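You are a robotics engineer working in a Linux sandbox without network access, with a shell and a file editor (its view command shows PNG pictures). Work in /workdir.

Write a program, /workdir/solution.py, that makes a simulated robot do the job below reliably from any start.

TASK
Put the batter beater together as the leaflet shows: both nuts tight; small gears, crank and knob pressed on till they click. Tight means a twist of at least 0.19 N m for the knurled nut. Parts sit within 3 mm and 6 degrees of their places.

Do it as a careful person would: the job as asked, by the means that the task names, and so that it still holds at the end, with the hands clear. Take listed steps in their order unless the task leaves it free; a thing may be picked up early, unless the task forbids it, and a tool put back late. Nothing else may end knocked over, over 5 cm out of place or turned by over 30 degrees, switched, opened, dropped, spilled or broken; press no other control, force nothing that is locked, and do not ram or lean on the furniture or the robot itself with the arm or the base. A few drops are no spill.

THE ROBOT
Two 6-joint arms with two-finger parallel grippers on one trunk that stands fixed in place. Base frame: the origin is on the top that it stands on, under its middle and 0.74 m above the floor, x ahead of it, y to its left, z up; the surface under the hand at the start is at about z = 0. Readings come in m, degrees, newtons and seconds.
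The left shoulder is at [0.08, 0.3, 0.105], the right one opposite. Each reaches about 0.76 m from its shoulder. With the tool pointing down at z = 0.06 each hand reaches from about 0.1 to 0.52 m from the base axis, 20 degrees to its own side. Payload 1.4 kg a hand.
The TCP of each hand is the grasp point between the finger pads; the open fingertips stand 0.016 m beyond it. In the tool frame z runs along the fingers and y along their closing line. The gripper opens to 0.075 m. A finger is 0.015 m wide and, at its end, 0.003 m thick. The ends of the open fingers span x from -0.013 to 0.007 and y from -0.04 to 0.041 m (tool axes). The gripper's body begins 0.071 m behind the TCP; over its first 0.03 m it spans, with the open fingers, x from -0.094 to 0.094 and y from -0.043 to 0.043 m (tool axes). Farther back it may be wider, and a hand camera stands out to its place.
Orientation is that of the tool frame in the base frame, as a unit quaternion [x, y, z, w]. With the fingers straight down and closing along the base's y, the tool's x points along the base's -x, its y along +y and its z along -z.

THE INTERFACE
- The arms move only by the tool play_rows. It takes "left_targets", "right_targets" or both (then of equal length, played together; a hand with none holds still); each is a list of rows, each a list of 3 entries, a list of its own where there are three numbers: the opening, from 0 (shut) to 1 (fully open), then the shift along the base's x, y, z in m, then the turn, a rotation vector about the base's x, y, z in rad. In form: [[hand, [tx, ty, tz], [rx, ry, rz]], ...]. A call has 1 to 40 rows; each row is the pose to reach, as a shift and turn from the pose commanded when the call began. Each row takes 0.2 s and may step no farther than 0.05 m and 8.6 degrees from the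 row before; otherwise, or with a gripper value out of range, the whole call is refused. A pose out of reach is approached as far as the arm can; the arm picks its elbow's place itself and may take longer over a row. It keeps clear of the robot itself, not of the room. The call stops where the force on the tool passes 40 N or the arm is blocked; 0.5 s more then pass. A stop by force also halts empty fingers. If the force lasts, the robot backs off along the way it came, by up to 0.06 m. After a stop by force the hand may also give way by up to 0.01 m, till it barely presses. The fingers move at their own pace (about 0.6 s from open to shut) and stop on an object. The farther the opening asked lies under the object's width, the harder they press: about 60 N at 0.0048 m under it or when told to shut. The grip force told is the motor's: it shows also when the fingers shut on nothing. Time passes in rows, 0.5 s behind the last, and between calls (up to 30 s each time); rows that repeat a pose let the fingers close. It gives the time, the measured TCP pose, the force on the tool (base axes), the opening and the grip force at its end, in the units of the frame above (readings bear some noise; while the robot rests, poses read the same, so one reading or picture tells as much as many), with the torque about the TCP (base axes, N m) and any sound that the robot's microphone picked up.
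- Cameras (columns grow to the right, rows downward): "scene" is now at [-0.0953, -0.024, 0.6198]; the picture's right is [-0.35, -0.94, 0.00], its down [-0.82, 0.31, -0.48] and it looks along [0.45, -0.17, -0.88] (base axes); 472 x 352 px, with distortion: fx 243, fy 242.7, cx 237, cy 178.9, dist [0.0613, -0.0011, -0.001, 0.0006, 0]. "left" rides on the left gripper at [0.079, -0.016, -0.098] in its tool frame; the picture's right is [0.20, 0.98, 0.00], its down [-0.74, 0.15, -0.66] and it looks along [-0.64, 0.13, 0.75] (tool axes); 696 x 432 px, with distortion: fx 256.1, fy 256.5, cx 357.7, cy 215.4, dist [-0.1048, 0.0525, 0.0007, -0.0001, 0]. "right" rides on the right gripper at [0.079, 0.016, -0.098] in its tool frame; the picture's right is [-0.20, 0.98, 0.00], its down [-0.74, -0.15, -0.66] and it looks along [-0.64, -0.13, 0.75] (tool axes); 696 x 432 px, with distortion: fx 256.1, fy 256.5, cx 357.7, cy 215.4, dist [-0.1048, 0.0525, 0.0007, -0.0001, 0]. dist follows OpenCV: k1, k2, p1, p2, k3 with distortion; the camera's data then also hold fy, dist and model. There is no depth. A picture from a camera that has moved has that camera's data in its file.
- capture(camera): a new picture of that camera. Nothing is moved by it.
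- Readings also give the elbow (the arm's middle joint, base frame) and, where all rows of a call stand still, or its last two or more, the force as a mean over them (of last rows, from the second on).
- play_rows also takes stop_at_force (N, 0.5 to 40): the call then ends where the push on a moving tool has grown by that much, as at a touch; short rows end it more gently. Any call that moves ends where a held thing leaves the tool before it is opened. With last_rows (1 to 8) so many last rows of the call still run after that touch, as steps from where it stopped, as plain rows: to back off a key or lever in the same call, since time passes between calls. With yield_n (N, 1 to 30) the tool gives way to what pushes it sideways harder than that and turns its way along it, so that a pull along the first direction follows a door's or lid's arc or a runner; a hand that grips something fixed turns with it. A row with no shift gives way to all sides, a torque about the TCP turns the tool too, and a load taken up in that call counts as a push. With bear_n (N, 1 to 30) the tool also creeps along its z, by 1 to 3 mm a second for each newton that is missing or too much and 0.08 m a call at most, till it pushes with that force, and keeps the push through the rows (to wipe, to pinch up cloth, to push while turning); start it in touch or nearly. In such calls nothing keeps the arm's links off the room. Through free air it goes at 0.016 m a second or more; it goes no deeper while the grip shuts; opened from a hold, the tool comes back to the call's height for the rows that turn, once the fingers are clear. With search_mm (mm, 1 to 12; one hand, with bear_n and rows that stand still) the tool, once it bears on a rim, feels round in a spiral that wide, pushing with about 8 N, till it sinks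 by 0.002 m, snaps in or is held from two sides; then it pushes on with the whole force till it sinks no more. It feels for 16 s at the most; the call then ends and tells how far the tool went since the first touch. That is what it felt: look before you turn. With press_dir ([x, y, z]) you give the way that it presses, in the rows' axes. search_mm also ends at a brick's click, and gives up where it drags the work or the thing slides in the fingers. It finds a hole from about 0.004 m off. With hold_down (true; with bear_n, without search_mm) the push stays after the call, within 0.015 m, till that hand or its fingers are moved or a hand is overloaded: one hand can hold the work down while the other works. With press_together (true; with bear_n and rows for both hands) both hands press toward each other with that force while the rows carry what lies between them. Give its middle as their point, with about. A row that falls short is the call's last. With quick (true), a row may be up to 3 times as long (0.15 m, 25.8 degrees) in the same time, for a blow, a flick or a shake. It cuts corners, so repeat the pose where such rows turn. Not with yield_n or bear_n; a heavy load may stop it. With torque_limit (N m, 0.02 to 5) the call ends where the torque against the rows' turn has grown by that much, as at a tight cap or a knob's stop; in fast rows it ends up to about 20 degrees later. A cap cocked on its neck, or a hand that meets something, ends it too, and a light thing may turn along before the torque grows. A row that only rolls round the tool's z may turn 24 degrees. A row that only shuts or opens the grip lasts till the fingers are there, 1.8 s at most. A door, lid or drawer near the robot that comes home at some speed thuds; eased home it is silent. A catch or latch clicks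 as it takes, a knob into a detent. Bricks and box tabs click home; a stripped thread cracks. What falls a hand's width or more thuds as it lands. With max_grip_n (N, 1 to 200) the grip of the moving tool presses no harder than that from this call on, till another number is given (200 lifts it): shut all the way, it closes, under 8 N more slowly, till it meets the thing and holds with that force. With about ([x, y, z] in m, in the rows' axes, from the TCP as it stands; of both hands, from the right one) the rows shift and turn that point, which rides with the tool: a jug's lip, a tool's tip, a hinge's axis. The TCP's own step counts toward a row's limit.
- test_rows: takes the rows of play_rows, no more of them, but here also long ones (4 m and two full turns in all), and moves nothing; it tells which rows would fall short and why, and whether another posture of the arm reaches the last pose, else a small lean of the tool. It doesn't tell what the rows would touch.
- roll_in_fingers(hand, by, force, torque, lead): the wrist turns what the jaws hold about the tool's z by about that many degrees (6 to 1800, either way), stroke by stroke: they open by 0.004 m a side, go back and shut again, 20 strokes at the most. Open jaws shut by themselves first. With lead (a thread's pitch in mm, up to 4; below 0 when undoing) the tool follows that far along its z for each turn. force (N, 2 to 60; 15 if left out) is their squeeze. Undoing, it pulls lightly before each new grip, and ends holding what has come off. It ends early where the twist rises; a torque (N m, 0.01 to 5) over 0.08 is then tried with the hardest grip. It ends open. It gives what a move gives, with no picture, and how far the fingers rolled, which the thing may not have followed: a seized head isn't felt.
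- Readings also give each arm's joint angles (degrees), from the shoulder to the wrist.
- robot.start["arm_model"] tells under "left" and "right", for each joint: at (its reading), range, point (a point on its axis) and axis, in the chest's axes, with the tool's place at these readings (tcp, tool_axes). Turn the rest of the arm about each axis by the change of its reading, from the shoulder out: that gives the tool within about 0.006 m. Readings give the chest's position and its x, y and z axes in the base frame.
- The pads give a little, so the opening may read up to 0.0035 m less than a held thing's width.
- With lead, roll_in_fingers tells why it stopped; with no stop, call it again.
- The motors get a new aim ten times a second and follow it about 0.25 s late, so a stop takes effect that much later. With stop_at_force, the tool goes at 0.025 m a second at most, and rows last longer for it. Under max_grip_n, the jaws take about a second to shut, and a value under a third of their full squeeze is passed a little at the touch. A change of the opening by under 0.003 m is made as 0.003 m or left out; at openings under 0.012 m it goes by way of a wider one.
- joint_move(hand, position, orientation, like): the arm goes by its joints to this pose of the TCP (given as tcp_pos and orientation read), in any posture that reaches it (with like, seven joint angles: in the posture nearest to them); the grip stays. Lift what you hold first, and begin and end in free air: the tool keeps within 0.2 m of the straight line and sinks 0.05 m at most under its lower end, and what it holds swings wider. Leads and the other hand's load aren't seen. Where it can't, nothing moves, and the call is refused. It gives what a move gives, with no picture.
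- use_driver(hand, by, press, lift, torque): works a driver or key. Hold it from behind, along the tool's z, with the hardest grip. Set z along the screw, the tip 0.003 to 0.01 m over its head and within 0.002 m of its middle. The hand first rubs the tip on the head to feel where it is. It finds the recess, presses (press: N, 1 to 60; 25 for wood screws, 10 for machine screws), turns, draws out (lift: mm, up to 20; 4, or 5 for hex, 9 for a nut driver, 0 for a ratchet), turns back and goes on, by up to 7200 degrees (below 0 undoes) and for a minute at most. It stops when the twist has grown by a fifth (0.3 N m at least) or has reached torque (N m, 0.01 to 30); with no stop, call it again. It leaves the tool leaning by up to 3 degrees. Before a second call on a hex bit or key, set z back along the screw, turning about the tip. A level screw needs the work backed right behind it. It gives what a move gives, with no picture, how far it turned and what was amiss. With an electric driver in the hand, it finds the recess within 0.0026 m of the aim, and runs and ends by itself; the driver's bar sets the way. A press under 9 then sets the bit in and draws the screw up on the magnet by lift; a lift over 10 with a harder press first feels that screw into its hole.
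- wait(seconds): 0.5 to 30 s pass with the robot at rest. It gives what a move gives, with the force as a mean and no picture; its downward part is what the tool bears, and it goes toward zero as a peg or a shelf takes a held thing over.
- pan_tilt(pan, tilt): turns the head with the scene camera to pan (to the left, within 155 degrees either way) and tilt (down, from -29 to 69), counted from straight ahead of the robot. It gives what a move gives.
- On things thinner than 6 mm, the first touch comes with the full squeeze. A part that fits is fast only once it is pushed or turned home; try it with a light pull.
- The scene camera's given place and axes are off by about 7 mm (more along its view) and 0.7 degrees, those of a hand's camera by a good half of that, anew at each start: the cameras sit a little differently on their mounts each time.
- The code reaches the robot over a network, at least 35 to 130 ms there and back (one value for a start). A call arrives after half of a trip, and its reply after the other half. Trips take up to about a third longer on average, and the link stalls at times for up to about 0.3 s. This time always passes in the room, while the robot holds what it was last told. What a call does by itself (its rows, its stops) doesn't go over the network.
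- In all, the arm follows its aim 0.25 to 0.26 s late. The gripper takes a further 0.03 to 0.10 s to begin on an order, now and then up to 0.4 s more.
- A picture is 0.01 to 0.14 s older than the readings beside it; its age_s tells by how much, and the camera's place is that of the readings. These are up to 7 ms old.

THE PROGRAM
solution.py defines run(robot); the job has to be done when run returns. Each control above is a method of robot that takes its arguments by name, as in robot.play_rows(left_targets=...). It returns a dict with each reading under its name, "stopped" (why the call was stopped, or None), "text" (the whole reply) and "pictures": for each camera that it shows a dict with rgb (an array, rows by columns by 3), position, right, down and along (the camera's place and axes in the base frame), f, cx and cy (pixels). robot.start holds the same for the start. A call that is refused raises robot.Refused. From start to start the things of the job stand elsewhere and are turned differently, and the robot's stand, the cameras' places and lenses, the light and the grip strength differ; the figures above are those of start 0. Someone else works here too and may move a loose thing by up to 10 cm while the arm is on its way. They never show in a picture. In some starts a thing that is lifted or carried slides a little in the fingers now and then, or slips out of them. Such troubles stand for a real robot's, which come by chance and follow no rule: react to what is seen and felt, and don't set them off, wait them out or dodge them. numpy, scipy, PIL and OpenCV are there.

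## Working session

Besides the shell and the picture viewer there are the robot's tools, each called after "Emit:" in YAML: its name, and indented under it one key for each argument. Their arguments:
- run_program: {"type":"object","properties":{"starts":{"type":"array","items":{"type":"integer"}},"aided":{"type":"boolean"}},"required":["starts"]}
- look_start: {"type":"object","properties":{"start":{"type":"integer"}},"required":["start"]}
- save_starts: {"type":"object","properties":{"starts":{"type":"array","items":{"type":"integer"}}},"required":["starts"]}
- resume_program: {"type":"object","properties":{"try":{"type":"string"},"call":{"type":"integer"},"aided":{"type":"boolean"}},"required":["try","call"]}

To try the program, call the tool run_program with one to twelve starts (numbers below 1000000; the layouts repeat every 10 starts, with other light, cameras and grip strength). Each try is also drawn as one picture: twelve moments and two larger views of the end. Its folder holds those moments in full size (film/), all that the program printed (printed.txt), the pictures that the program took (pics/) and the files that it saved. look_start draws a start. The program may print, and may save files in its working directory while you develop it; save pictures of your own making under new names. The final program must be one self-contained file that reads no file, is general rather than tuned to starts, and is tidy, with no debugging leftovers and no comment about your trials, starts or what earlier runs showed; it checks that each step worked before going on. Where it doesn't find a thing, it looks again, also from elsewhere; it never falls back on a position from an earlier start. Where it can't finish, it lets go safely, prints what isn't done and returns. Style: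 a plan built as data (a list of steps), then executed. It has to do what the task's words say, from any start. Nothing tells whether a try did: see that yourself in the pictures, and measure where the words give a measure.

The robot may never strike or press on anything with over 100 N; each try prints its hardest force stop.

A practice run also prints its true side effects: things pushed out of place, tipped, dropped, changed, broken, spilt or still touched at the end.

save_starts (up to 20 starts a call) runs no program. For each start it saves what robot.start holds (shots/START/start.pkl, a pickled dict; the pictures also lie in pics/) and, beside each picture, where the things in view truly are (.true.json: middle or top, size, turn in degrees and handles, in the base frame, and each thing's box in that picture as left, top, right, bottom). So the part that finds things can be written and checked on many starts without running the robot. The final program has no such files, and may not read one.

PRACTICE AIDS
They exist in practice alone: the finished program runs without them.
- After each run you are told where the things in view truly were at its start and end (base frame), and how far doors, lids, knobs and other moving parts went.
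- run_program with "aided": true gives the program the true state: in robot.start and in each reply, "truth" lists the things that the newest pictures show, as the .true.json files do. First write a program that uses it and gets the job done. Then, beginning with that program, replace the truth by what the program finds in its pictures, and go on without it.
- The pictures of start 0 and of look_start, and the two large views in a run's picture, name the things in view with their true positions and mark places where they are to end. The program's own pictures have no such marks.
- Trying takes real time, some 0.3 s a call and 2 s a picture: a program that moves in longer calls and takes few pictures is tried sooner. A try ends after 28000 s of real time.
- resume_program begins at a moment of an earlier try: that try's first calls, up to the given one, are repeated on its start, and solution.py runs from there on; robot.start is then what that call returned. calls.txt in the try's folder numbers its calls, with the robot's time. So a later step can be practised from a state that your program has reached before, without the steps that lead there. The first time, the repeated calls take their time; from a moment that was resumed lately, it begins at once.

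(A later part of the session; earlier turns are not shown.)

```bash
cd /workdir; cat src/a_geometry.py src/c_kinematics.py src/f_robot.py
```

```text
"""Puts the batter beater together as its leaflet shows.

The arms are first calibrated from their own pictures. Every part has a small solid model whose
outline is fitted to the pictures; one hand carries a part while the other hand's camera watches.
Lengths are in metres and angles in radians unless a name or a comment says otherwise.
"""
import contextlib
import copy
import functools
import itertools

import cv2
import numpy as np
from scipy import ndimage
from scipy.sparse.csgraph import dijkstra
from scipy.spatial import ConvexHull, cKDTree
from scipy.spatial.distance import cdist
from scipy.spatial.transform import Rotation

MM = 0.001
DEG = np.pi / 180
X, Y, Z = np.eye(3)
HANDS = ("left", "right")


class Trouble(Exception):
    """A step did not work out; the text says why."""


# ---------------------------------------------------------------- geometry

def unit(v):
    return v / np.maximum(np.linalg.norm(v, axis=-1, keepdims=True), 1e-12)


def shift(x, y=None, z=None):
    """The pose that only translates, by a vector or by three numbers."""
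    pose = np.eye(4)
    pose[:3, 3] = x if y is None else (x, y, z)
    return pose


def turn(vector):
    """The pose that only rotates, by a rotation vector."""
    pose = np.eye(4)
    pose[:3, :3] = cv2.Rodrigues(np.asarray(vector, float))[0]
    return pose


def turns(axis, angles):
    """Rotations about coordinate axis 0, 1 or 2 as a stack of poses."""
    angles = np.asarray(angles, float)
    poses = np.broadcast_to(np.eye(4), angles.shape + (4, 4)).copy()
    i, j = (axis + 1) % 3, (axis + 2) % 3
    poses[..., i, i] = poses[..., j, j] = np.cos(angles)
    poses[..., j, i] = np.sin(angles)
    poses[..., i, j] = -poses[..., j, i]
    return poses


def inv(pose):
    return np.linalg.inv(pose)


def carry(pose, points):
    """Points given in a frame, expressed in that frame's parent."""
    points = np.asarray(points, float)
    origin = pose[..., None, :3, 3] if points.ndim > 1 else pose[..., :3, 3]
    return points @ pose[..., :3, :3].swapaxes(-1, -2) + origin


def rotation_of(pose):
    return Rotation.from_matrix(pose[..., :3, :3]).as_rotvec()


def angle_between(a, b):
    return np.arccos(np.clip(np.sum(unit(a) * unit(b), axis=-1), -1, 1))


def heading(vector):
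    return np.arctan2(vector[..., 1], vector[..., 0])


def wrap(angle):
    return (angle + np.pi) % (2 * np.pi) - np.pi


def adjoint(pose):
    """Maps a twist (shift, then turn) in a frame to the twist in its parent."""
    result = np.zeros((6, 6))
    result[:3, :3] = result[3:, 3:] = pose[:3, :3]
    result[:3, 3:] = np.cross(pose[:3, 3], pose[:3, :3].T).T
    return result


# ---------------------------------------------------------------- kinematics

JOINT_AXES = (2, 1, 1, 1, 0, 2)
LINKS = (shift(0.02, 0, 0), shift(0, 0, 0.264), shift(-0.06, 0, 0.245), shift(0, 0, 0.074), np.eye(4),
         shift(0.044, 0, 0.1663))
LOWEST = np.array([-140, -88, 2, -88, -88, -118]) * DEG
HIGHEST = np.array([140, 118, 175, 88, 88, 118]) * DEG
REACHES = np.array([0.45, 0.45, 0.4, 0.25, 0.18, 0.12])
STIFFNESS = np.array([80, 80, 80, 10, 10, 10.0])
FRICTION = np.array([0.4, 0.7, 0.55, 0.6, 0.5, 0.38]) * DEG
BACKLASH = np.array([0.15, 0, 0, 0, 0, 0.04]) * DEG
PLAY = np.array([0.07, 0.06, 0.06, 0.07, 0.08, 0.08]) * DEG
SAG = np.array([0, 0.03, 0.08, 0.2, 0.58, 0]) * DEG
MASSES = ((1.2, 1, (0, 0, 0.13)), (0.9, 2, (-0.04, 0, 0.17)), (0.45, 3, (0, 0, 0.06)), (0.9, 5, (0.01, 0, 0.056)))
CAMERA_TURN = {"left": (-34.35, -27.97, 74.72), "right": (-29.49, -36.25, 96.84)}
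LIMBS = ((0, (-0.04, -0.04, -0.105), (0.055, 0.04, 0.04)), (1, (-0.036, -0.05, -0.03), (0.036, 0.05, 0.1)),
         (1, (-0.033, -0.04, 0.1), (0.033, 0.04, 0.3)), (2, (-0.095, -0.036, -0.03), (0.0, 0.036, 0.06)),
         (2, (-0.092, -0.036, 0.06), (-0.028, 0.036, 0.275)), (3, (-0.095, -0.032, 0.04), (-0.025, 0.032, 0.106)),
         (3, (-0.05, -0.04, -0.03), (0.03, 0.04, 0.045)))


def joint_frames(base, angles):
    """The frame of each joint, then the tool's."""
    pose, frames = base, []
    for joint, (axis, link) in enumerate(zip(JOINT_AXES, LINKS)):
        frames.append(pose @ turns(axis, angles[..., joint]))
        pose = frames[-1] @ link
    return np.stack(frames + [pose], axis=-3)


def joint_angles(base, poses):
    """The joint angles that reach tool poses; not a number where the arm is too short."""
    wrist = inv(base) @ poses @ inv(LINKS[5])
    swing = heading(wrist[..., :3, 3])
    wrist = turns(2, -swing) @ wrist
    pitch = np.arctan2(wrist[..., 0, 2], wrist[..., 2, 2]) % (2 * np.pi)
    lean = -np.arcsin(np.clip(wrist[..., 1, 2], -1, 1))
    roll = np.arctan2(wrist[..., 1, 0], wrist[..., 1, 1])
    out = wrist[..., 0, 3] - LINKS[0][0, 3] - LINKS[3][2, 3] * np.sin(pitch)
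    up = wrist[..., 2, 3] - LINKS[3][2, 3] * np.cos(pitch)
    upper, fore = LINKS[1][2, 3], np.linalg.norm(LINKS[2][:3, 3])
    with np.errstate(invalid="ignore"):
        bend = np.arccos((out ** 2 + up ** 2 - upper ** 2 - fore ** 2) / (2 * upper * fore))
    shoulder = wrap(np.arctan2(out, up) - np.arctan2(fore * np.sin(bend), upper + fore * np.cos(bend)))
    elbow = bend - np.arctan2(LINKS[2][0, 3], LINKS[2][2, 3])
    return np.stack([swing, shoulder, elbow, wrap(pitch - shoulder - elbow), lean, roll], axis=-1)


def jacobian(frames, point):
    """For each joint: the motion of a point that rides with the tool, and the tool's turn."""
    axes = frames[range(6), :3, JOINT_AXES]
    return np.hstack([np.cross(axes, point - frames[:6, :3, 3]), axes]).T


def gravity(q):
    """Torque of the arm's own weight at each joint."""
    frames = joint_frames(np.eye(4), q)
    torque = np.zeros(q.shape)
    for mass, link, middle in MASSES:
        middle = carry(frames[..., link, :, :], middle)
        for joint in range(1, link + 1):
            frame = frames[..., joint, :3, :]
            moment = np.cross(middle - frame[..., 3], -9.81 * mass * Z)
            torque[..., joint] += np.sum(moment * frame[..., JOINT_AXES[joint]], axis=-1)
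    return torque


def slack(q):
    """Angle left to the nearest joint limit or to a straight elbow; negative where out of reach."""
    left = np.minimum(np.minimum(q - LOWEST, HIGHEST - q).min(axis=-1), (q[..., 2] - 24 * DEG) / 2)
    return np.nan_to_num(left, nan=-1.0)


class Chain:
    """An arm as the robot reckons it from its motors' angles q, and as it truly is."""

    def __init__(self, hand):
        self.side = 1 if hand == "left" else -1
        self.base = self.read_base = shift(0.06, 0.3 * self.side, 0.105)
        self.mount = self.read_mount = turn(np.array(CAMERA_TURN[hand]) * DEG) @ shift(0, 0.00374, -0.1265)
        self.offsets, self.sag, self.trim = np.zeros(6), SAG, np.zeros(6)

    def motors(self, angles, place):
        """The motors' angles from a reading's seven rounded angles and its place of the tool."""
        q = (np.delete(angles, 2) - [0, 0, 0, 0, 90, 0]) * [-self.side, 1, 1, 1, -self.side, -self.side] * DEG
        frames = joint_frames(self.read_base, q)
        moves = jacobian(frames, frames[6, :3, 3])[:3]
        return q + moves.T @ np.linalg.solve(moves @ moves.T + 0.005 * np.eye(3), place - frames[6, :3, 3])

    def read_pose(self, q):
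        return joint_frames(self.read_base, q)[..., 6, :, :]

    def true_angles(self, q):
        return q + self.offsets + self.trim + self.sag * gravity(q)

    def frames(self, q):
        return joint_frames(self.base, self.true_angles(q))

    def tool(self, q):
        return self.frames(q)[..., 6, :, :]

    def solve(self, poses):
        """The motors' angles that truly reach tool poses."""
        q = joint_angles(self.base, poses) - self.offsets - self.trim
        return q - self.sag * gravity(q)

    def reach(self, poses, pivot=(0, 0, 0)):
        """Like solve, but the tool leans outward about a point of its frame where the wrist cannot bend far enough."""
        places = carry(poses, pivot)
        for _ in range(4):
            q = self.solve(poses)
            excess = np.clip(np.nan_to_num(q[..., 3] - HIGHEST[3] + 1.5 * DEG), 0, 1)
            swing = turns(2, np.nan_to_num(q[..., 0]))
            poses = swing @ turns(1, -0.8 * excess) @ swing.swapaxes(-1, -2) @ poses
            poses[..., :3, 3] += places - carry(poses, pivot)
        return q


LIMB_SOLIDS = [(link, hull(box_corners(low, high))) for link, low, high in LIMBS]
LIMB_SPHERES = [(link, fill(low, high)) for link, low, high in LIMBS]
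CAMERA_SOLID = hull(box_corners((-0.016, -0.016, -0.03), (0.016, 0.016, -0.002)))


def robot_solids(chains, picture):
    """Solids that cover both arms as they stood for a picture, but not the camera that took it."""
    solids = []
    for hand, chain in chains.items():
        frames = chain.frames(picture.joints[hand])
        tool = picture.pose @ inv(chain.mount) if hand == picture.camera else frames[6]
        solids += list(moved_solids(gripper(picture.gaps[hand]).solids, tool))
        solids += [moved_solids(solid, frames[link]) for link, solid in LIMB_SOLIDS]
        if hand != picture.camera:
            solids.append(moved_solids(CAMERA_SOLID, tool @ chain.mount))
    return np.array(solids)


def arm_spheres(chain, q, gap):
    """Middles and radii of spheres that cover an arm, and the link that each belongs to."""
    frames = chain.frames(q)
    groups = LIMB_SPHERES + [(6, gripper(gap).spheres)]
    middles = np.concatenate([carry(frames[..., link, :, :], spheres[:, :3]) for link, spheres in groups], axis=-2)
    return (middles, np.concatenate([spheres[:, 3] for _, spheres in groups]),
            np.concatenate([np.full(len(spheres), link) for link, spheres in groups]))


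# ---------------------------------------------------------------- driving the robot

WIDEST = 0.075
HOVER = 9 * MM
SHOULDER = np.eye(6)[1]
SHAKING = np.outer(np.linspace(1, 0, 15) * (-1) ** np.arange(15), [0.8, -1.6, 1.4, -1.6, 1.5, 1.2]) * DEG
RUBBING = SHAKING * [1.5, 0.7, 0.8, 1.15, 1.15, 1.15]


class Stopped(Trouble):
    """A move ended early on a force or a torque."""


class Arm:
    """One arm: where its motors are, where they were told to go, and what it holds."""

    def __init__(self, rig, hand):
        self.rig, self.hand, self.chain = rig, hand, Chain(hand)
        self.load = self.grasp = None
        self.opening, self.bias = 1.0, np.zeros(6)
        self.read(rig.robot.start)
        self.aim = self.motors
        self.lens = Picture(hand, rig.robot.start["pictures"][hand])
        self.camera_drift = carry(self.lens.pose, inv(self.chain.read_mount)[:3, 3]) - rig.robot.start[hand + "_tcp_pos"]

    def read(self, reply):
        self.motors = self.chain.motors(reply[self.hand + "_joint angles"], reply[self.hand + "_tcp_pos"])
        self.gap, self.twist = reply[self.hand + "_finger_gap"], reply[self.hand + "_moment"][2]
        self.force = np.linalg.norm(reply[self.hand + "_contact_force"])

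    @property
    def q(self):
        """The motors' angles less what the gears give under their push."""
        lag = self.aim - self.motors
        return self.motors - BACKLASH * np.tanh(lag / (0.2 * DEG)) - SAG * STIFFNESS * lag

    @property
    def tool(self):
        return self.chain.tool(self.q)

    @property
    def eye(self):
        return (self.tool @ self.chain.mount)[:3, 3]

    def holds(self):
        """Whether the fingers' gap still suits what they have taken."""
        return -min(4 * MM, self.grasp.width / 2) < self.gap - self.grasp.width < 2.5 * MM

    def mirrored(self, degrees):
        """This arm's joint vector for one that is given for the right arm."""
        return np.array(degrees) * DEG * np.where([1, 0, 0, 0, 1, 1], -self.chain.side, 1)

    def strain(self, q, point, force, torque=(0, 0, 0)):
        """How far the motors must be aimed beyond q to exert a force at a point of the tool's frame, and a torque."""
        frames = self.chain.frames(q)
        return jacobian(frames, carry(frames[6], point)).T @ np.r_[force, torque] / STIFFNESS

    def droop(self, q):
        """How far the joints hang behind their aim from the load, apart from friction."""
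        if not self.load:
            return self.bias
        return self.bias + self.strain(q, carry(self.load.grip, self.load.shape.middle), PARTS[self.load.kind].weight * Z)

    def rows_through(self, path, pace=1):
        """Joint vectors along a path, close enough together to be rows."""
        aims = [self.aim]
        for end in path:
            start = aims[-1]
            poses = self.chain.read_pose(np.linspace(start, end, 9))
            steps = np.linalg.norm(np.diff(poses[:, :3, 3], axis=0), axis=1) / 0.047
            swings = np.linalg.norm(rotation_of(inv(poses[:-1]) @ poses[1:]), axis=1) / (8.2 * DEG)
            count = 8 * max(steps.max(), swings.max(), np.abs(end - start).max() / (80 * DEG)) / pace
            aims += list(np.linspace(start, end, 2 + int(count))[1:])
        return aims[1:]

    def targets(self, aims):
        """The robot's rows for some joint vectors, as the argument that names this hand."""
        start, rows, swing = self.chain.read_pose(self.aim), [], np.zeros(3)
        for pose in self.chain.read_pose(np.array(aims)):
            short = rotation_of(pose @ inv(start))
            swing = min(short, short - 2 * np.pi * unit(short), key=lambda vector: np.linalg.norm(vector - swing))
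            rows.append([self.opening, (pose[:3, 3] - start[:3, 3]).tolist(), swing.tolist()])
        return {self.hand + "_targets": rows}

    def follows(self, path):
        """Whether the robot, which keeps its arms well apart, would go along a path."""
        aims = self.rows_through(path)
        return "short" not in self.rig.call("test_rows", **self.targets(aims[::-1 - len(aims) // 40][::-1]))["text"]

    def play(self, path, **options):
        """Aims the motors at one joint vector after another."""
        aims = self.rows_through(path, 2 if options.get("quick") else 1)
        while aims:
            swings = rotation_of(self.chain.read_pose(np.array(aims[:40])) @ inv(self.chain.read_pose(self.aim)))
            count = np.argmax(np.r_[np.linalg.norm(swings, axis=1) > 160 * DEG, True])
            some, aims = aims[:count], aims[count:]
            reply = self.rig.call("play_rows", **self.targets(some), **options)
            if reply["stopped"]:
                self.aim = self.motors
                raise Stopped(f"the {self.hand} arm was stopped: {reply['stopped']}")
            if "out of reach" in reply["text"]:
                self.aim = self.motors + self.droop(self.motors) + FRICTION * np.sign(some[-1] - self.motors)
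                raise Trouble(f"the {self.hand} arm fell short")
            self.aim = some[-1]

    def move(self, path, **options):
        """Takes the joints through a path, leading each by its friction."""
        aims, last = [], self.q
        lead = np.clip(self.aim - last - self.droop(last), -FRICTION, FRICTION)
        for q in path:
            sense = np.sign(q - last) * (np.abs(q - last) > 0.02 * DEG)
            lead, last = np.where(sense == 0, lead, sense * FRICTION), q
            aims.append(q + lead + self.droop(q))
        self.play(aims, **options)

    def line(self, pose, stride=0.012, pivot=(0, 0, 0)):
        """Moves the tool straight to a pose, by about a stride in each row."""
        start = self.tool
        step, swing = pose[:3, 3] - start[:3, 3], rotation_of(inv(start) @ pose)
        count = 1 + int((np.linalg.norm(step) + 0.1 * np.linalg.norm(swing)) / stride)
        path = self.chain.reach(np.array([shift(share * step) @ start @ turn(share * swing)
                                          for share in np.arange(1, count + 1) / count]), pivot)
        if (slack(path) < 0).any():
            raise Trouble(f"the {self.hand} arm cannot go straight to where it is needed")
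        self.move(path)

    def lowered(self, q, point, height):
        """The joint vector in which the shoulder alone has brought a point of the tool's frame to a height."""
        for _ in range(2):
            frames = self.chain.frames(q)
            here = carry(frames[6], point)
            q = q + SHOULDER * (height - here[2]) / jacobian(frames, here)[2, 1]
        return q

    def miss(self, pose, points):
        """How far beside their places in a pose some points of the tool's frame would come down."""
        places = carry(pose, points)
        q = self.lowered(self.q, points.mean(axis=0), places[:, 2].mean())
        return np.linalg.norm((carry(self.chain.tool(q), points) - places) * [1, 1, 0.3], axis=1).max()

    def poise(self, pose, points, tolerance):
        """Hovers so that the shoulder alone can bring the tool down to a pose.

        A fading shake frees the joints of their friction, so that they stay put while the shoulder moves.
        """
        middle = points.mean(axis=0)
        q = self.lowered(self.chain.reach(pose, middle), middle, carry(pose, middle)[2] + HOVER)
        if slack(q) < 0:
            raise Trouble(f"the {self.hand} arm cannot reach where it is needed")
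        for gain in (0.6, 0.4, 0.3):
            self.play(q + self.droop(q) + SHAKING)
            self.bias = self.bias + gain * np.clip(q - self.q, -1 * DEG, 1 * DEG)
            if self.miss(pose, points) < tolerance:
                break

    def dip(self, point, height, tries=1):
        """Lowers a point of the tool's frame to a height by the shoulder alone."""
        q = self.lowered(self.q, point, height)
        aim = self.aim + SHOULDER * (q + FRICTION + self.droop(q) - self.aim)
        for _ in range(tries):
            self.play([aim + share * (self.aim - aim) for share in (0.6, 0.35, 0.17, 0.06, 0)])
            if carry(self.tool, point)[2] < height + 1.2 * MM:
                break
            aim = self.aim + 0.8 * (self.lowered(self.q, point, height) - self.q)

    def rub(self, pose, pivot, twist=0.0):
        """Shakes the tool about a pose beyond what it bears on, twisting to and fro round an upright through a point."""
        place = carry(pose, pivot)
        swings = turns(2, twist * np.sin(np.linspace(0, 2 * np.pi, len(RUBBING))))
        q = self.chain.reach(shift(place) @ swings @ shift(-place) @ pose, pivot)
        if (slack(q) < -1.5 * DEG).any():
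            raise Trouble(f"the {self.hand} arm has no room to feel for a fit")
        self.play(q + self.droop(q[-1]) + RUBBING)

    def push(self, point, force, torque=(0, 0, 0)):
        """Bears with a force and a torque on what holds a point of the tool's frame."""
        self.play(np.linspace(self.aim, self.q + self.droop(self.q) + self.strain(self.q, point, force, torque), 5)[1:])

    def set_gap(self, gap, **options):
        self.opening = float(np.clip(gap / WIDEST, 0, 1))
        self.play([self.aim] * 2, **options)


class Rig:
    """The robot with its two arms and its cameras."""

    def __init__(self, robot):
        self.robot, self.heard = robot, ""
        self.arms = {hand: Arm(self, hand) for hand in HANDS}
        self.chains = {hand: arm.chain for hand, arm in self.arms.items()}

    def call(self, control, **arguments):
        try:
            reply = getattr(self.robot, control)(**arguments)
        except self.robot.Refused as refusal:
            raise Trouble(f"the robot refused {control}: {refusal}") from refusal
        self.heard += reply["text"]
        for arm in self.arms.values():
            if arm.hand + "_tcp_pos" in reply:
                arm.read(reply)
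        return reply

    def other(self, arm):
        return next(other for other in self.arms.values() if other is not arm)

    def capture(self, camera):
        picture = Picture(camera, self.call("capture", camera=camera)["pictures"][camera])
        if camera in HANDS:
            arm = self.arms[camera]
            arm.motors = joint_angles(arm.chain.read_base, shift(-arm.camera_drift) @ picture.pose @ inv(arm.chain.read_mount))
            picture.pose = arm.tool @ arm.chain.mount
        picture.joints = {hand: arm.q for hand, arm in self.arms.items()}
        picture.gaps = {hand: arm.gap for hand, arm in self.arms.items()}
        picture.blockers = robot_solids(self.chains, picture)
        return picture
```

```bash
cd /workdir; cat src/g_room.py src/i_planning.py src/l_plan.py
```

```text
# ---------------------------------------------------------------- the room, and keeping clear of it

MAST = np.array([(-0.1, 0, z, 0.05) for z in np.arange(0, 0.7, 0.04)])
ARMS_APART = 0.025
PASSING = 0.025
LEVELS = np.array([0, 7.9, 17]) * MM


class Thing:
    """A thing in the room: lying loose, held in a hand, or in its place in the beater."""

    def __init__(self, kind, pose):
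        self.kind, self.shape, self.pose = kind, SHAPES[kind], pose
        self.grip = self.base = self.seat = None

    @property
    def middle(self):
        return carry(self.pose, self.shape.middle)

    @property
    def cloud(self):
        return carry(self.pose, self.shape.cloud)

    def squared(self):
        """The pose that stands squarely on the table, the board or the plates' rest, if the thing about does."""
        up = Z * np.sign(self.pose[2, 2])
        pose = shift(self.middle) @ turn(np.cross(self.pose[:3, 2], up)) @ shift(-self.middle) @ self.pose
        pose[:3, :3] = Rotation.align_vectors([up, pose[:3, 0]], [Z, X], [np.inf, 1])[0].as_matrix()
        lowest = min(carry(pose, self.shape.cloud)[:, 2].min(), pose[2, 3])
        pose[2, 3] += min(LEVELS - lowest, key=abs)
        change = (carry(pose, self.shape.cloud) - self.cloud)[:, 2]
        return pose if np.ptp(change) < 4.5 * MM and abs(change.mean()) < 3.6 * MM else None

    def loosely(self, fit, spread):
        """The thing's frame for a fit: free to slide, and also to tip unless it stands squarely."""
        pose, swing = self.squared(), spread / self.shape.radius
        spreads = [spread] * 3 + [swing] * 3 if pose is None else [spread, spread, 0.2 * MM, 0, 0, swing]
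        return [shift(self.middle), fit.loose(spreads), shift(-self.middle) @ (self.pose if pose is None else pose)]

    def overlaps(self, other):
        """Whether two things that were found would fill the same place."""
        if other.grip is not None or "board" in (self.kind, other.kind):
            return False
        smaller, larger = sorted((self, other), key=lambda thing: thing.shape.radius)
        return np.mean(cKDTree(larger.cloud).query(smaller.cloud)[0] < 4 * MM) > 0.3


class Room:
    """What is known to stand on the table. While things are looked for, all room up to some height counts as taken."""

    def __init__(self, rig):
        self.rig, self.things, self.clutter = rig, [], np.zeros((0, 3))
        self.unseen, self.far_side, self.rng = 0.175, 0.57, np.random.default_rng(0)
        self.missed = []

    def first(self, kind):
        return next((thing for thing in self.things if thing.kind == kind), None)

    def lacks(self, kind):
        return LOOKS[kind].count - sum(thing.kind == kind for thing in self.things)

    def loose(self, kind):
        return [thing for thing in self.things if thing.kind == kind and thing.base is None]

    def credit(self, thing):
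        """Below 1 where a thing of this kind was looked for in vain before."""
        return 0.75 ** sum(other.kind == thing.kind and np.linalg.norm(other.middle - thing.middle) < 0.02 for other in self.missed)

    def floor(self, points):
        """Height of the table or the parts board under some points."""
        heights = np.zeros(points.shape[:-1])
        board = self.first("board")
        if board:
            inside = np.abs(carry(inv(board.pose), points)[..., :2]) < board.shape.cloud[:, :2].max(axis=0)
            heights[inside.all(axis=-1)] = LEVELS[1]
        return heights

    def resting(self, shape, pose):
        """The pose raised or lowered till the shape touches the floor."""
        points = carry(pose, shape.cloud)
        return shift(0, 0, (self.floor(points) - points[:, 2]).max()) @ pose

    def space(self, arm, without=(), besides=None, alone=False):
        """The free space for an arm, leaving out some things and adding some points."""
        clouds = [thing.cloud for thing in self.things if thing.grip is None and thing not in without]
        clouds += [self.clutter, [(9, 9, 9)]] + ([] if besides is None else [besides])
        other = self.rig.other(arm)
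        return Space(self, arm, np.vstack(clouds), None if alone else bulk(other, other.q))


def bulk(arm, q):
    """Coarse spheres, as rows of middle and radius, round an arm and what it holds."""
    middles, radii, _ = arm_spheres(arm.chain, q, arm.gap)
    spheres = np.c_[middles, radii][(radii > 13 * MM) | (np.arange(len(radii)) % 4 == 0)]
    if arm.load:
        points = carry(arm.chain.tool(q) @ arm.load.grip, arm.load.shape.sparse[::4])
        spheres = np.vstack([spheres, np.c_[points, np.zeros(len(points))]])
    return spheres


class Space:
    """Tells how far an arm stays from everything else, and finds it a way."""

    def __init__(self, room, arm, cloud, other):
        self.room, self.arm, self.tree = room, arm, cKDTree(cloud)
        self.robot, self.apart = MAST if other is None else np.vstack([MAST, other]), ARMS_APART

    def margins(self, q, gap, load=None):
        """For each joint vector, the room left above the floor and the room left to all else.

        A load is given as points in the tool's frame.
        """
        if not len(q):
            return np.zeros((2, 0))
        middles, radii, links = arm_spheres(self.arm.chain, q, gap)
        coarse = (radii > 13 * MM) | (np.arange(len(radii)) % 4 == 0)
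        hand, trunk = coarse & (links == 6), links < 2
        folded = np.linalg.norm(middles[:, hand, None] - middles[:, None, trunk], axis=-1) - radii[hand, None] - radii[trunk]
        others = self.robot
        if load is not None:
            middles = np.concatenate([middles, carry(self.arm.chain.tool(q), load)], axis=1)
            radii, links = np.r_[radii, np.zeros(len(load))], np.r_[links, np.full(len(load), 7)]
            coarse = np.r_[coarse, np.arange(len(load)) % 4 == 0]
            foot = np.linalg.norm(middles[:, links == 7, None] - middles[:, None, links == 0], axis=-1) - radii[links == 0]
            folded = np.minimum(folded, foot.min(axis=(1, 2), keepdims=True))
        apart = (cdist(middles[:, coarse].reshape(-1, 3), others[:, :3]) - others[:, 3]).min(axis=1).reshape(len(q), -1)
        nearest = np.minimum(self.tree.query(middles[:, links > 0], distance_upper_bound=0.075)[0],
                             self.room.far_side - middles[:, links > 0, 0]) - radii[links > 0]
        low = middles[:, links > 1, 2] - np.maximum(self.room.floor(middles[:, links > 1]), self.room.unseen) - radii[links > 1]
        wide = np.min([folded.min(axis=(1, 2)), (apart - radii[coarse]).min(axis=1) - self.apart, nearest.min(axis=1)], axis=0)
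        return np.minimum([low.min(axis=1), wide], 0.035)

    def clearance(self, q, load=None):
        """Room left round the arm for each joint vector; negative also where it is out of reach."""
        result, reached = np.full(len(q), -1.0), slack(q) > 0
        result[reached] = self.margins(q[reached], self.arm.gap, load).min(axis=0)
        return result

    def way(self, goal):
        """Joint vectors that lead from where the arm is to a goal, passing things at a safe distance."""
        arm, rng = self.arm, self.room.rng
        load = carry(arm.load.grip, arm.load.shape.sparse) if arm.load else None
        ends = np.array([arm.q, goal])
        tips, snug = arm.chain.tool(ends)[:, :3, 3], self.clearance(ends, load=load) - 3 * MM

        def spare(q):
            away = cdist(arm.chain.tool(q)[:, :3, 3], tips)
            return self.clearance(q, load=load) - np.minimum((snug + 0.15 * away).min(axis=1), PASSING)

        def passable(start, end):
            count = 3 + int(np.abs(end - start) @ REACHES / 0.015)
            line = np.linspace(start, end, count)[1:-1]
            return all((spare(line[first::4]) >= 0).all() for first in range(min(4, len(line))))

        if passable(*ends):
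            return [goal]
        raised = [q + np.array([0, -back, 0, -tip, 0, 0]) * DEG for q in ends for back in (6, 14, 25, 40) for tip in (0, 25)]
        around = np.array(raised)[rng.integers(len(raised), size=150)]
        blend = rng.random((150, 6)) * (rng.random((150, 6)) < 0.5)
        around += blend * (around[::-1] - around) + rng.standard_normal((150, 6)) * np.array([12, 12, 15, 15, 15, 20]) * DEG
        nodes = np.vstack([raised, around])
        nodes = np.vstack([ends, nodes[spare(nodes) > 3 * MM][:70]])
        costs = cdist(nodes * (REACHES + 0.1), nodes * (REACHES + 0.1)) + 0.03
        costs[0, 1], proven = np.inf, set()
        for _ in range(400):
            lengths, before = dijkstra(costs, indices=0, return_predecessors=True)
            if np.isinf(lengths[1]):
                break
            route = [1]
            while route[0]:
                route.insert(0, before[route[0]])
            for leg in set(zip(route, route[1:])) - proven:
                if not passable(*nodes[list(leg)]):
                    costs[leg] = np.inf
                    break
                proven.add(leg)
            else:
                return list(nodes[route[1:]])
        return None


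# ---------------------------------------------------------------- choosing grasps

ABOVE = 0.045
FIRMEST = 36.0
AWKWARD = 5.0


class Pinch:
    """A place where the fingers may take a part, in mm and degrees.

    bearing and roll turn the closing line from the part's y; span is the widest that the fingers pass as they leave;
    depths tell how far their tips go beyond the place; cost is how much worse than the part's best pinch it is.
    """

    def __init__(self, point, width, depths, bearing=0, roll=0, span=0, cost=0.0):
        self.frame = shift(np.array(point) * MM) @ turns(2, bearing * DEG) @ turns(0, roll * DEG)
        self.width, self.span = width * MM, max(span, width) * MM
        self.depths, self.cost = np.array(depths) * MM, cost


class Grasp:
    """One way of holding a part: the tool's pose in the part's frame, and the middle of the touch in the tool's."""

    def __init__(self, pinch, flip, pitch, depth):
        self.width, self.span, self.pitch = pinch.width, pinch.span, pitch
        self.touch = np.array([np.interp(depth, [0, 0.008, 0.012], [0.0005, -0.0029, -0.0046]), Gripper.MIDDLE[1], 0.016 - depth])
        self.pose = pinch.frame @ turns(2, flip) @ turns(1, np.pi - pitch) @ shift(-self.touch)
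        self.cost = pinch.cost + 0.1 * (pinch.depths.max() - depth) / MM + 0.4 * pitch ** 2


class Part:
    """How a kind of part is handled: its weight, the turns that leave it looking the same, and its pinches."""

    def __init__(self, kind, weight, copies, *pinches, reversible=False):
        self.shape, self.weight, self.pinches = SHAPES[kind], weight, pinches
        self.turns = turns(2, np.arange(copies) * 2 * np.pi / copies)
        if reversible:
            self.turns = np.vstack([self.turns, self.turns @ shift(self.shape.height * Z) @ turns(1, np.pi)])

    def grasps(self):
        """The grasps in which nothing but the fingers' faces meets the part."""
        skin, grasps = cKDTree(self.shape.cloud), []
        for pinch in self.pinches:
            spheres = gripper(pinch.width + 5 * MM).spheres
            margin = spheres[:, 3] + np.interp(-spheres[:, 2], [-0.012, 0.06], [0, 5 * MM])
            for flip in (0,) if self.shape.is_round else (0, np.pi):
                for pitch, depth in itertools.product(np.arange(-140, 141, 10) * DEG, pinch.depths):
                    grasp = Grasp(pinch, flip, pitch, depth)
                    leeway = self.leeway(grasp)
                    if leeway > 0.5 * MM and (skin.query(carry(grasp.pose, spheres[:, :3]))[0] > margin).all():
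                        grasp.cost += 2 * np.exp(-leeway / (1.5 * MM))
                        grasps.append(grasp)
        return grasps

    def leeway(self, grasp):
        """How far the fingers' faces may be off before they shut on a wider place of the part."""
        x, y, z = (carry(inv(grasp.pose), self.shape.cloud) - Gripper.MIDDLE).T
        back, inner = (np.interp(-z, -Gripper.SECTIONS[:, 0], Gripper.SECTIONS[:, column]) for column in (1, 2))
        proud = np.abs(y) - grasp.width / 2 - inner
        return np.max([z - 16 * MM, x - 6 * MM, back - x], axis=0)[(proud > 1.5 * MM) & (proud < 8 * MM)].min(initial=1)

    def distrust(self, failed):
        """Makes grasps that are like one that failed less likely to be chosen."""
        for grasp in self.grasps:
            grasp.cost += (grasp.width == failed.width) * np.exp(-((grasp.pitch - failed.pitch) / (15 * DEG)) ** 2)

    def tools(self, pose):
        """The tool's poses for each look-alike turn of the part and each grasp."""
        return pose @ self.turns[:, None] @ np.array([grasp.pose for grasp in self.grasps])


def rim_pinch(bearing):
    return Pinch((-66.3 * np.sin(bearing * DEG), 66.3 * np.cos(bearing * DEG), 72), 2, (11,), bearing, span=8, cost=abs(bearing) / 60)


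ROUND = 24
PARTS = {kind: Part(kind, *details, reversible=kind == "sleeve") for kind, details in {
    "pot": (2.0, 2, *map(rim_pinch, (-35, -20, 0, 20, 35))),
    "beater": (0.3, ROUND, Pinch((0, 0, 83), 11.7, (4, 8)), Pinch((0, 0, 104), 5.8, (3, 7), cost=0.6),
               Pinch((0, 0, 30), 42, (12,), cost=4.0)),
    "bridge": (1.7, 2, *(Pinch((x, 0, 4), 44, (2, 4, 7), cost=x / 30) for x in (0, 20, 45))),
    "small gear": (0.1, ROUND, Pinch((0, 0, 14.2), 14.8, (2, 3.5))),
    "drive gear": (1.2, ROUND, Pinch((0, 0, 25), 17.8, (4, 7, 11))),
    "sleeve": (0.05, ROUND, Pinch((0, 0, 12), 15.2, (4, 7))),
    "cover": (1.0, 2, *(Pinch((x, 0, 3.7), 50, (2, 4, 7), cost=x / 30) for x in (0, 20, 45))),
    "nut": (0.4, ROUND, Pinch((0, 0, 7.6), 24.3, (3,))),
    "crank": (0.9, 1, Pinch((0, 0, 7), 21.4, (4, 7)), Pinch((22, 0, 6), 14, (4, 7), cost=0.3),
              Pinch((58, 0, 22), 5.8, (4, 7), 90, cost=1.0), *(Pinch((28, 0, 5.5), 11.1, (4,), roll=roll) for roll in (90, -90))),
    "knob": (0.1, ROUND, Pinch((0, 0, 29), 25.4, (4, 8), cost=0.4), Pinch((0, 0, 12), 17.6, (4, 7), span=25.4)),
}.items()}


def station_costs(space, part, pose, rise, leaving):
    """How awkward it is to have a part at a pose and so far above it, for each look-alike turn and each grasp."""
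    tools, chain = part.tools(pose), space.arm.chain
    costs = np.full(tools.shape[:2], np.inf)
    usable = (np.abs(tools[..., 2, 1]) < 0.55) & (slack(chain.solve(tools)) > 1.5 * DEG)
    if not usable.any():
        return costs
    low, high = chain.solve(tools[usable]), chain.reach(shift(rise * Z) @ tools[usable])
    leaning = angle_between(chain.tool(high)[:, :3, 2], tools[usable][:, :3, 2])
    found = (1.2 * np.exp(-np.minimum(slack(low), slack(high)) / (6 * DEG)) + leaning / (3 * DEG)
             + 0.3 * (low[:, 4] / (60 * DEG)) ** 2 + 0.15 * (low[:, 5] / (90 * DEG)) ** 2)
    found[slack(high) <= 0] = np.inf
    gaps = np.array([grasp.span if leaving else grasp.width for grasp in part.grasps])[np.nonzero(usable)[1]] + 6 * MM
    for q, gap in itertools.product((low, high), np.unique(gaps)):
        some = np.isfinite(found) & (gaps == gap)
        under, beside = space.margins(q[some], gap)
        found[some] += np.where(np.minimum(under, beside) > -1.2 * MM, 2.5 * np.exp(-beside / (4 * MM)) + np.exp(-under / (1.5 * MM)), np.inf)
    costs[usable] = found
    return costs


def pressing_costs(arm, part, pose):
    """How badly each look-alike turn and grasp suits a firm push along the part's axis: by the strain on the wrist."""
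    q = arm.chain.solve(part.tools(pose))
    frames = arm.chain.frames(q)
    levers = [np.cross(frames[..., joint, :3, axis], pose[:3, 3] - frames[..., joint, :3, 3])[..., 2] for joint, axis in enumerate(JOINT_AXES)]
    strain = -FIRMEST * np.stack(levers, axis=-1) / STIFFNESS
    return np.nan_to_num(np.linalg.norm(strain[..., 3:], axis=-1) / (25 * DEG)) + 3 * (slack(q + strain) < 0)


def stroke_costs(costs):
    """For each turn and grasp of a round part: the cost of the best clockwise stroke that starts there."""
    worst = np.maximum.accumulate([np.roll(costs, steps, axis=0) for steps in range(15)])
    return (worst + 20 / (np.arange(15) + 1)[:, None, None]).min(axis=0) - 2


class Carry:
    """A way to take a part to a pose: the arm, the grasp, and the look-alike turn of the part to which that refers."""

    def __init__(self, arm, part, start_costs, end, end_costs):
        totals = start_costs.min(axis=0) + end_costs.min(axis=0) + [grasp.cost for grasp in part.grasps]
        best = totals.argmin()
        start_turn, end_turn = (part.turns[costs[:, best].argmin()] for costs in (start_costs, end_costs))
        self.arm, self.grasp, self.cost, self.end, self.last = arm, copy.copy(part.grasps[best]), totals[best], end, True
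        self.grasp.pose, self.relabel = end_turn @ self.grasp.pose, start_turn @ inv(end_turn)


def stopovers(room, thing):
    """Poses in which a thing could rest on the bare table, with room round it and within easy reach of both arms."""
    grid = table_grid(((0.12, -0.3), (0.46, 0.4)), 0, 0.015).reshape(-1, 3)
    others = np.vstack([other.cloud for other in room.things if other is not thing] + [room.clutter])
    others, shape = cKDTree(others[:, :2]), thing.shape
    merit = np.minimum(others.query(grid[:, :2])[0], 0.075)
    merit -= 0.12 * np.linalg.norm(grid - room.first("stand").middle * [1, 0.5, 0], axis=1)
    for _ in range(3):
        spot = grid[merit.argmax()]
        merit[np.linalg.norm(grid - spot, axis=1) < 0.09] = -np.inf
        for rest in LOOKS[thing.kind].rests:
            count = 1 if shape.is_round and rest[2, 2] > 0.99 else 0 if rest[2, 2] < -0.99 else 7
            for swing in turns(2, np.arange(count) * 2 * np.pi / 7):
                pose = room.resting(shape, shift(spot) @ swing @ rest @ shift(-shape.middle))
                if others.query(carry(pose, shape.sparse)[:, :2])[0].min() > 0.012:
                    yield pose


def seat_costs(space, step, seat):
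    """How awkward it is to put a step's part on and fasten it, for each look-alike turn and each grasp."""
    part = PARTS[step.kind]
    costs = station_costs(space, part, seat, step.travel + HOVER, True)
    if step.fastening == "press":
        return costs + 0.3 * pressing_costs(space.arm, part, seat)
    return stroke_costs(costs) if step.fastening == "screw" else costs


def plan_hold(room, thing, step):
    """The best way to take hold of a part that is on its pins."""
    costs = {arm: seat_costs(room.space(arm, [thing], alone=True), step, thing.pose) for arm in room.rig.arms.values()}
    return min((Carry(arm, PARTS[thing.kind], costs[arm], thing.pose, costs[arm]) for arm in costs), key=lambda way: way.cost)


def plan_carry(room, thing, step, seat):
    """The best way to take a thing to its seat, or else to a stopover from where that is easier."""
    part, arms = PARTS[thing.kind], list(room.rig.arms.values())
    spaces = {arm: room.space(arm, [thing], alone=True) for arm in arms}
    picks = {arm: station_costs(spaces[arm], part, thing.pose, ABOVE, False) for arm in arms}
    seats = {arm: seat_costs(spaces[arm], step, seat) for arm in arms}
    best = min((Carry(arm, part, picks[arm], seat, seats[arm]) for arm in arms), key=lambda way: way.cost)
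    for pose in stopovers(room, thing) if best.cost > AWKWARD else ():
        stops = {arm: station_costs(spaces[arm], part, pose, ABOVE, False) for arm in arms}
        way = min((Carry(arm, part, picks[arm], pose, stops[arm]) for arm in arms), key=lambda way: way.cost)
        way.cost = 1 + 0.6 * way.cost + min(Carry(arm, part, stops[arm], seat, seats[arm]).cost for arm in arms)
        if way.cost < best.cost:
            best, way.last = way, False
    return best


def viewpoints(space, points, solids, eyes, distances, elevations):
    """Joint vectors, best first, from which an arm's camera sees some points, across the sight of other eyes."""
    arm, rng, middle, count = space.arm, space.room.rng, points.mean(axis=0), 8000
    distance, height = rng.uniform(*distances, count), rng.uniform(*elevations, count) * DEG
    cameras = turns(2, rng.uniform(-np.pi, np.pi, count)) @ turns(1, np.pi / 2 + height)
    sights = cameras[:, :3, 2].copy()
    cameras = (cameras @ turns(2, rng.uniform(-np.pi, np.pi, count)) @ turns(0, rng.uniform(-30, 5, count) * DEG)
               @ turns(1, rng.uniform(-38, 38, count) * DEG))
    cameras[:, :3, 3] = middle - distance[:, None] * sights
    q = arm.chain.solve(cameras @ inv(arm.chain.mount))
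    q, cameras, sights, distance = (values[slack(q) > 6 * DEG] for values in (q, cameras, sights, distance))
    merit = -0.25 * np.abs(q - arm.q) @ REACHES - distance / distances[0] + 0.8 * sights[:, 2]
    for eye in eyes:
        merit -= 1.5 * (unit(sights[:, :2]) @ unit((middle - eye)[:2])) ** 2
    merit += 3 * arm.lens.shows(arm.lens.pixels(carry(inv(cameras), points)), 25).mean(axis=1)
    order = np.argsort(-merit)[:700]
    order = order[space.clearance(q[order]) > 14 * MM][:120]
    for k in order:
        fingers = moved_solids(gripper(arm.gap).solids, cameras[k] @ inv(arm.chain.mount))
        merit[k] -= 4 * hidden(cameras[k, :3, 3], points, np.concatenate([*solids, fingers])).mean()
    return q[order[np.argsort(-merit[order])]]


# ---------------------------------------------------------------- the plan

class Step:
    """One part to put on, in mm: what carries it, where its seat is on that, and how far it slides along its pins.

    holes are the points of the part that meet the pins' tips first.
    """

    def __init__(self, name, kind, on, at, travel, holes=((0, 0, 0),), fastening=None, bite=4, twist=0, bearing=0):
        self.name, self.kind, self.on, self.fastening = name, kind, on, fastening
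        self.seat, self.holes = shift(np.array(at) * MM) @ turns(2, bearing * DEG), np.array(holes) * MM
        self.travel, self.bite, self.twist = travel * MM, bite * MM, twist * DEG


PLAN = [
    Step("pot", "pot", "stand", (0, 0, 15.8), 80.8, [(*at, 67.7) for at in POSTS]),
    Step("first beater", "beater", "pot", (*SHAFTS[0], 4), 55),
    Step("second beater", "beater", "pot", (*SHAFTS[1], 4), 55),
    Step("bridge", "bridge", "stand", (0, 0, 111.7), 52.6, [(*at, 0) for at in POSTS]),
    Step("first small gear", "small gear", "first beater", (0, 0, 100.5), 13.2, fastening="press"),
    Step("second small gear", "small gear", "second beater", (0, 0, 100.5), 13.2, fastening="press"),
    Step("drive gear", "drive gear", "bridge", (0, 0, 8), 14.5, bite=3, twist=20),
    Step("first sleeve", "sleeve", "stand", (*POSTS[0], 119.7), 44.6),
    Step("second sleeve", "sleeve", "stand", (*POSTS[1], 119.7), 44.6),
    Step("cover", "cover", "stand", (0, 0, 140.5), 23.8, [(*at, 0) for at in POSTS]),
    Step("first nut", "nut", "stand", (*POSTS[0], 147.9), 16.4, fastening="screw"),
    Step("second nut", "nut", "stand", (*POSTS[1], 147.9), 16.4, fastening="screw"),
    Step("crank", "crank", "drive gear", (0, 0, 35.8), 9.2, fastening="press", bite=3, bearing=8),
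    Step("knob", "knob", "crank", (*CRANK_PIN, 11.1), 18.7, fastening="press"),
]


def run(robot):
    job = Job(robot)
    try:
        job.survey()
        for step in PLAN:
            job.do(step)
    except (Trouble, ValueError) as trouble:
        print(f"Stopping: {trouble}.")
    job.finish()
    undone = [step.name for step in PLAN if step.name not in job.built]
    print(f"Not done: {', '.join(undone)}." if undone else "The batter beater is put together.")
```

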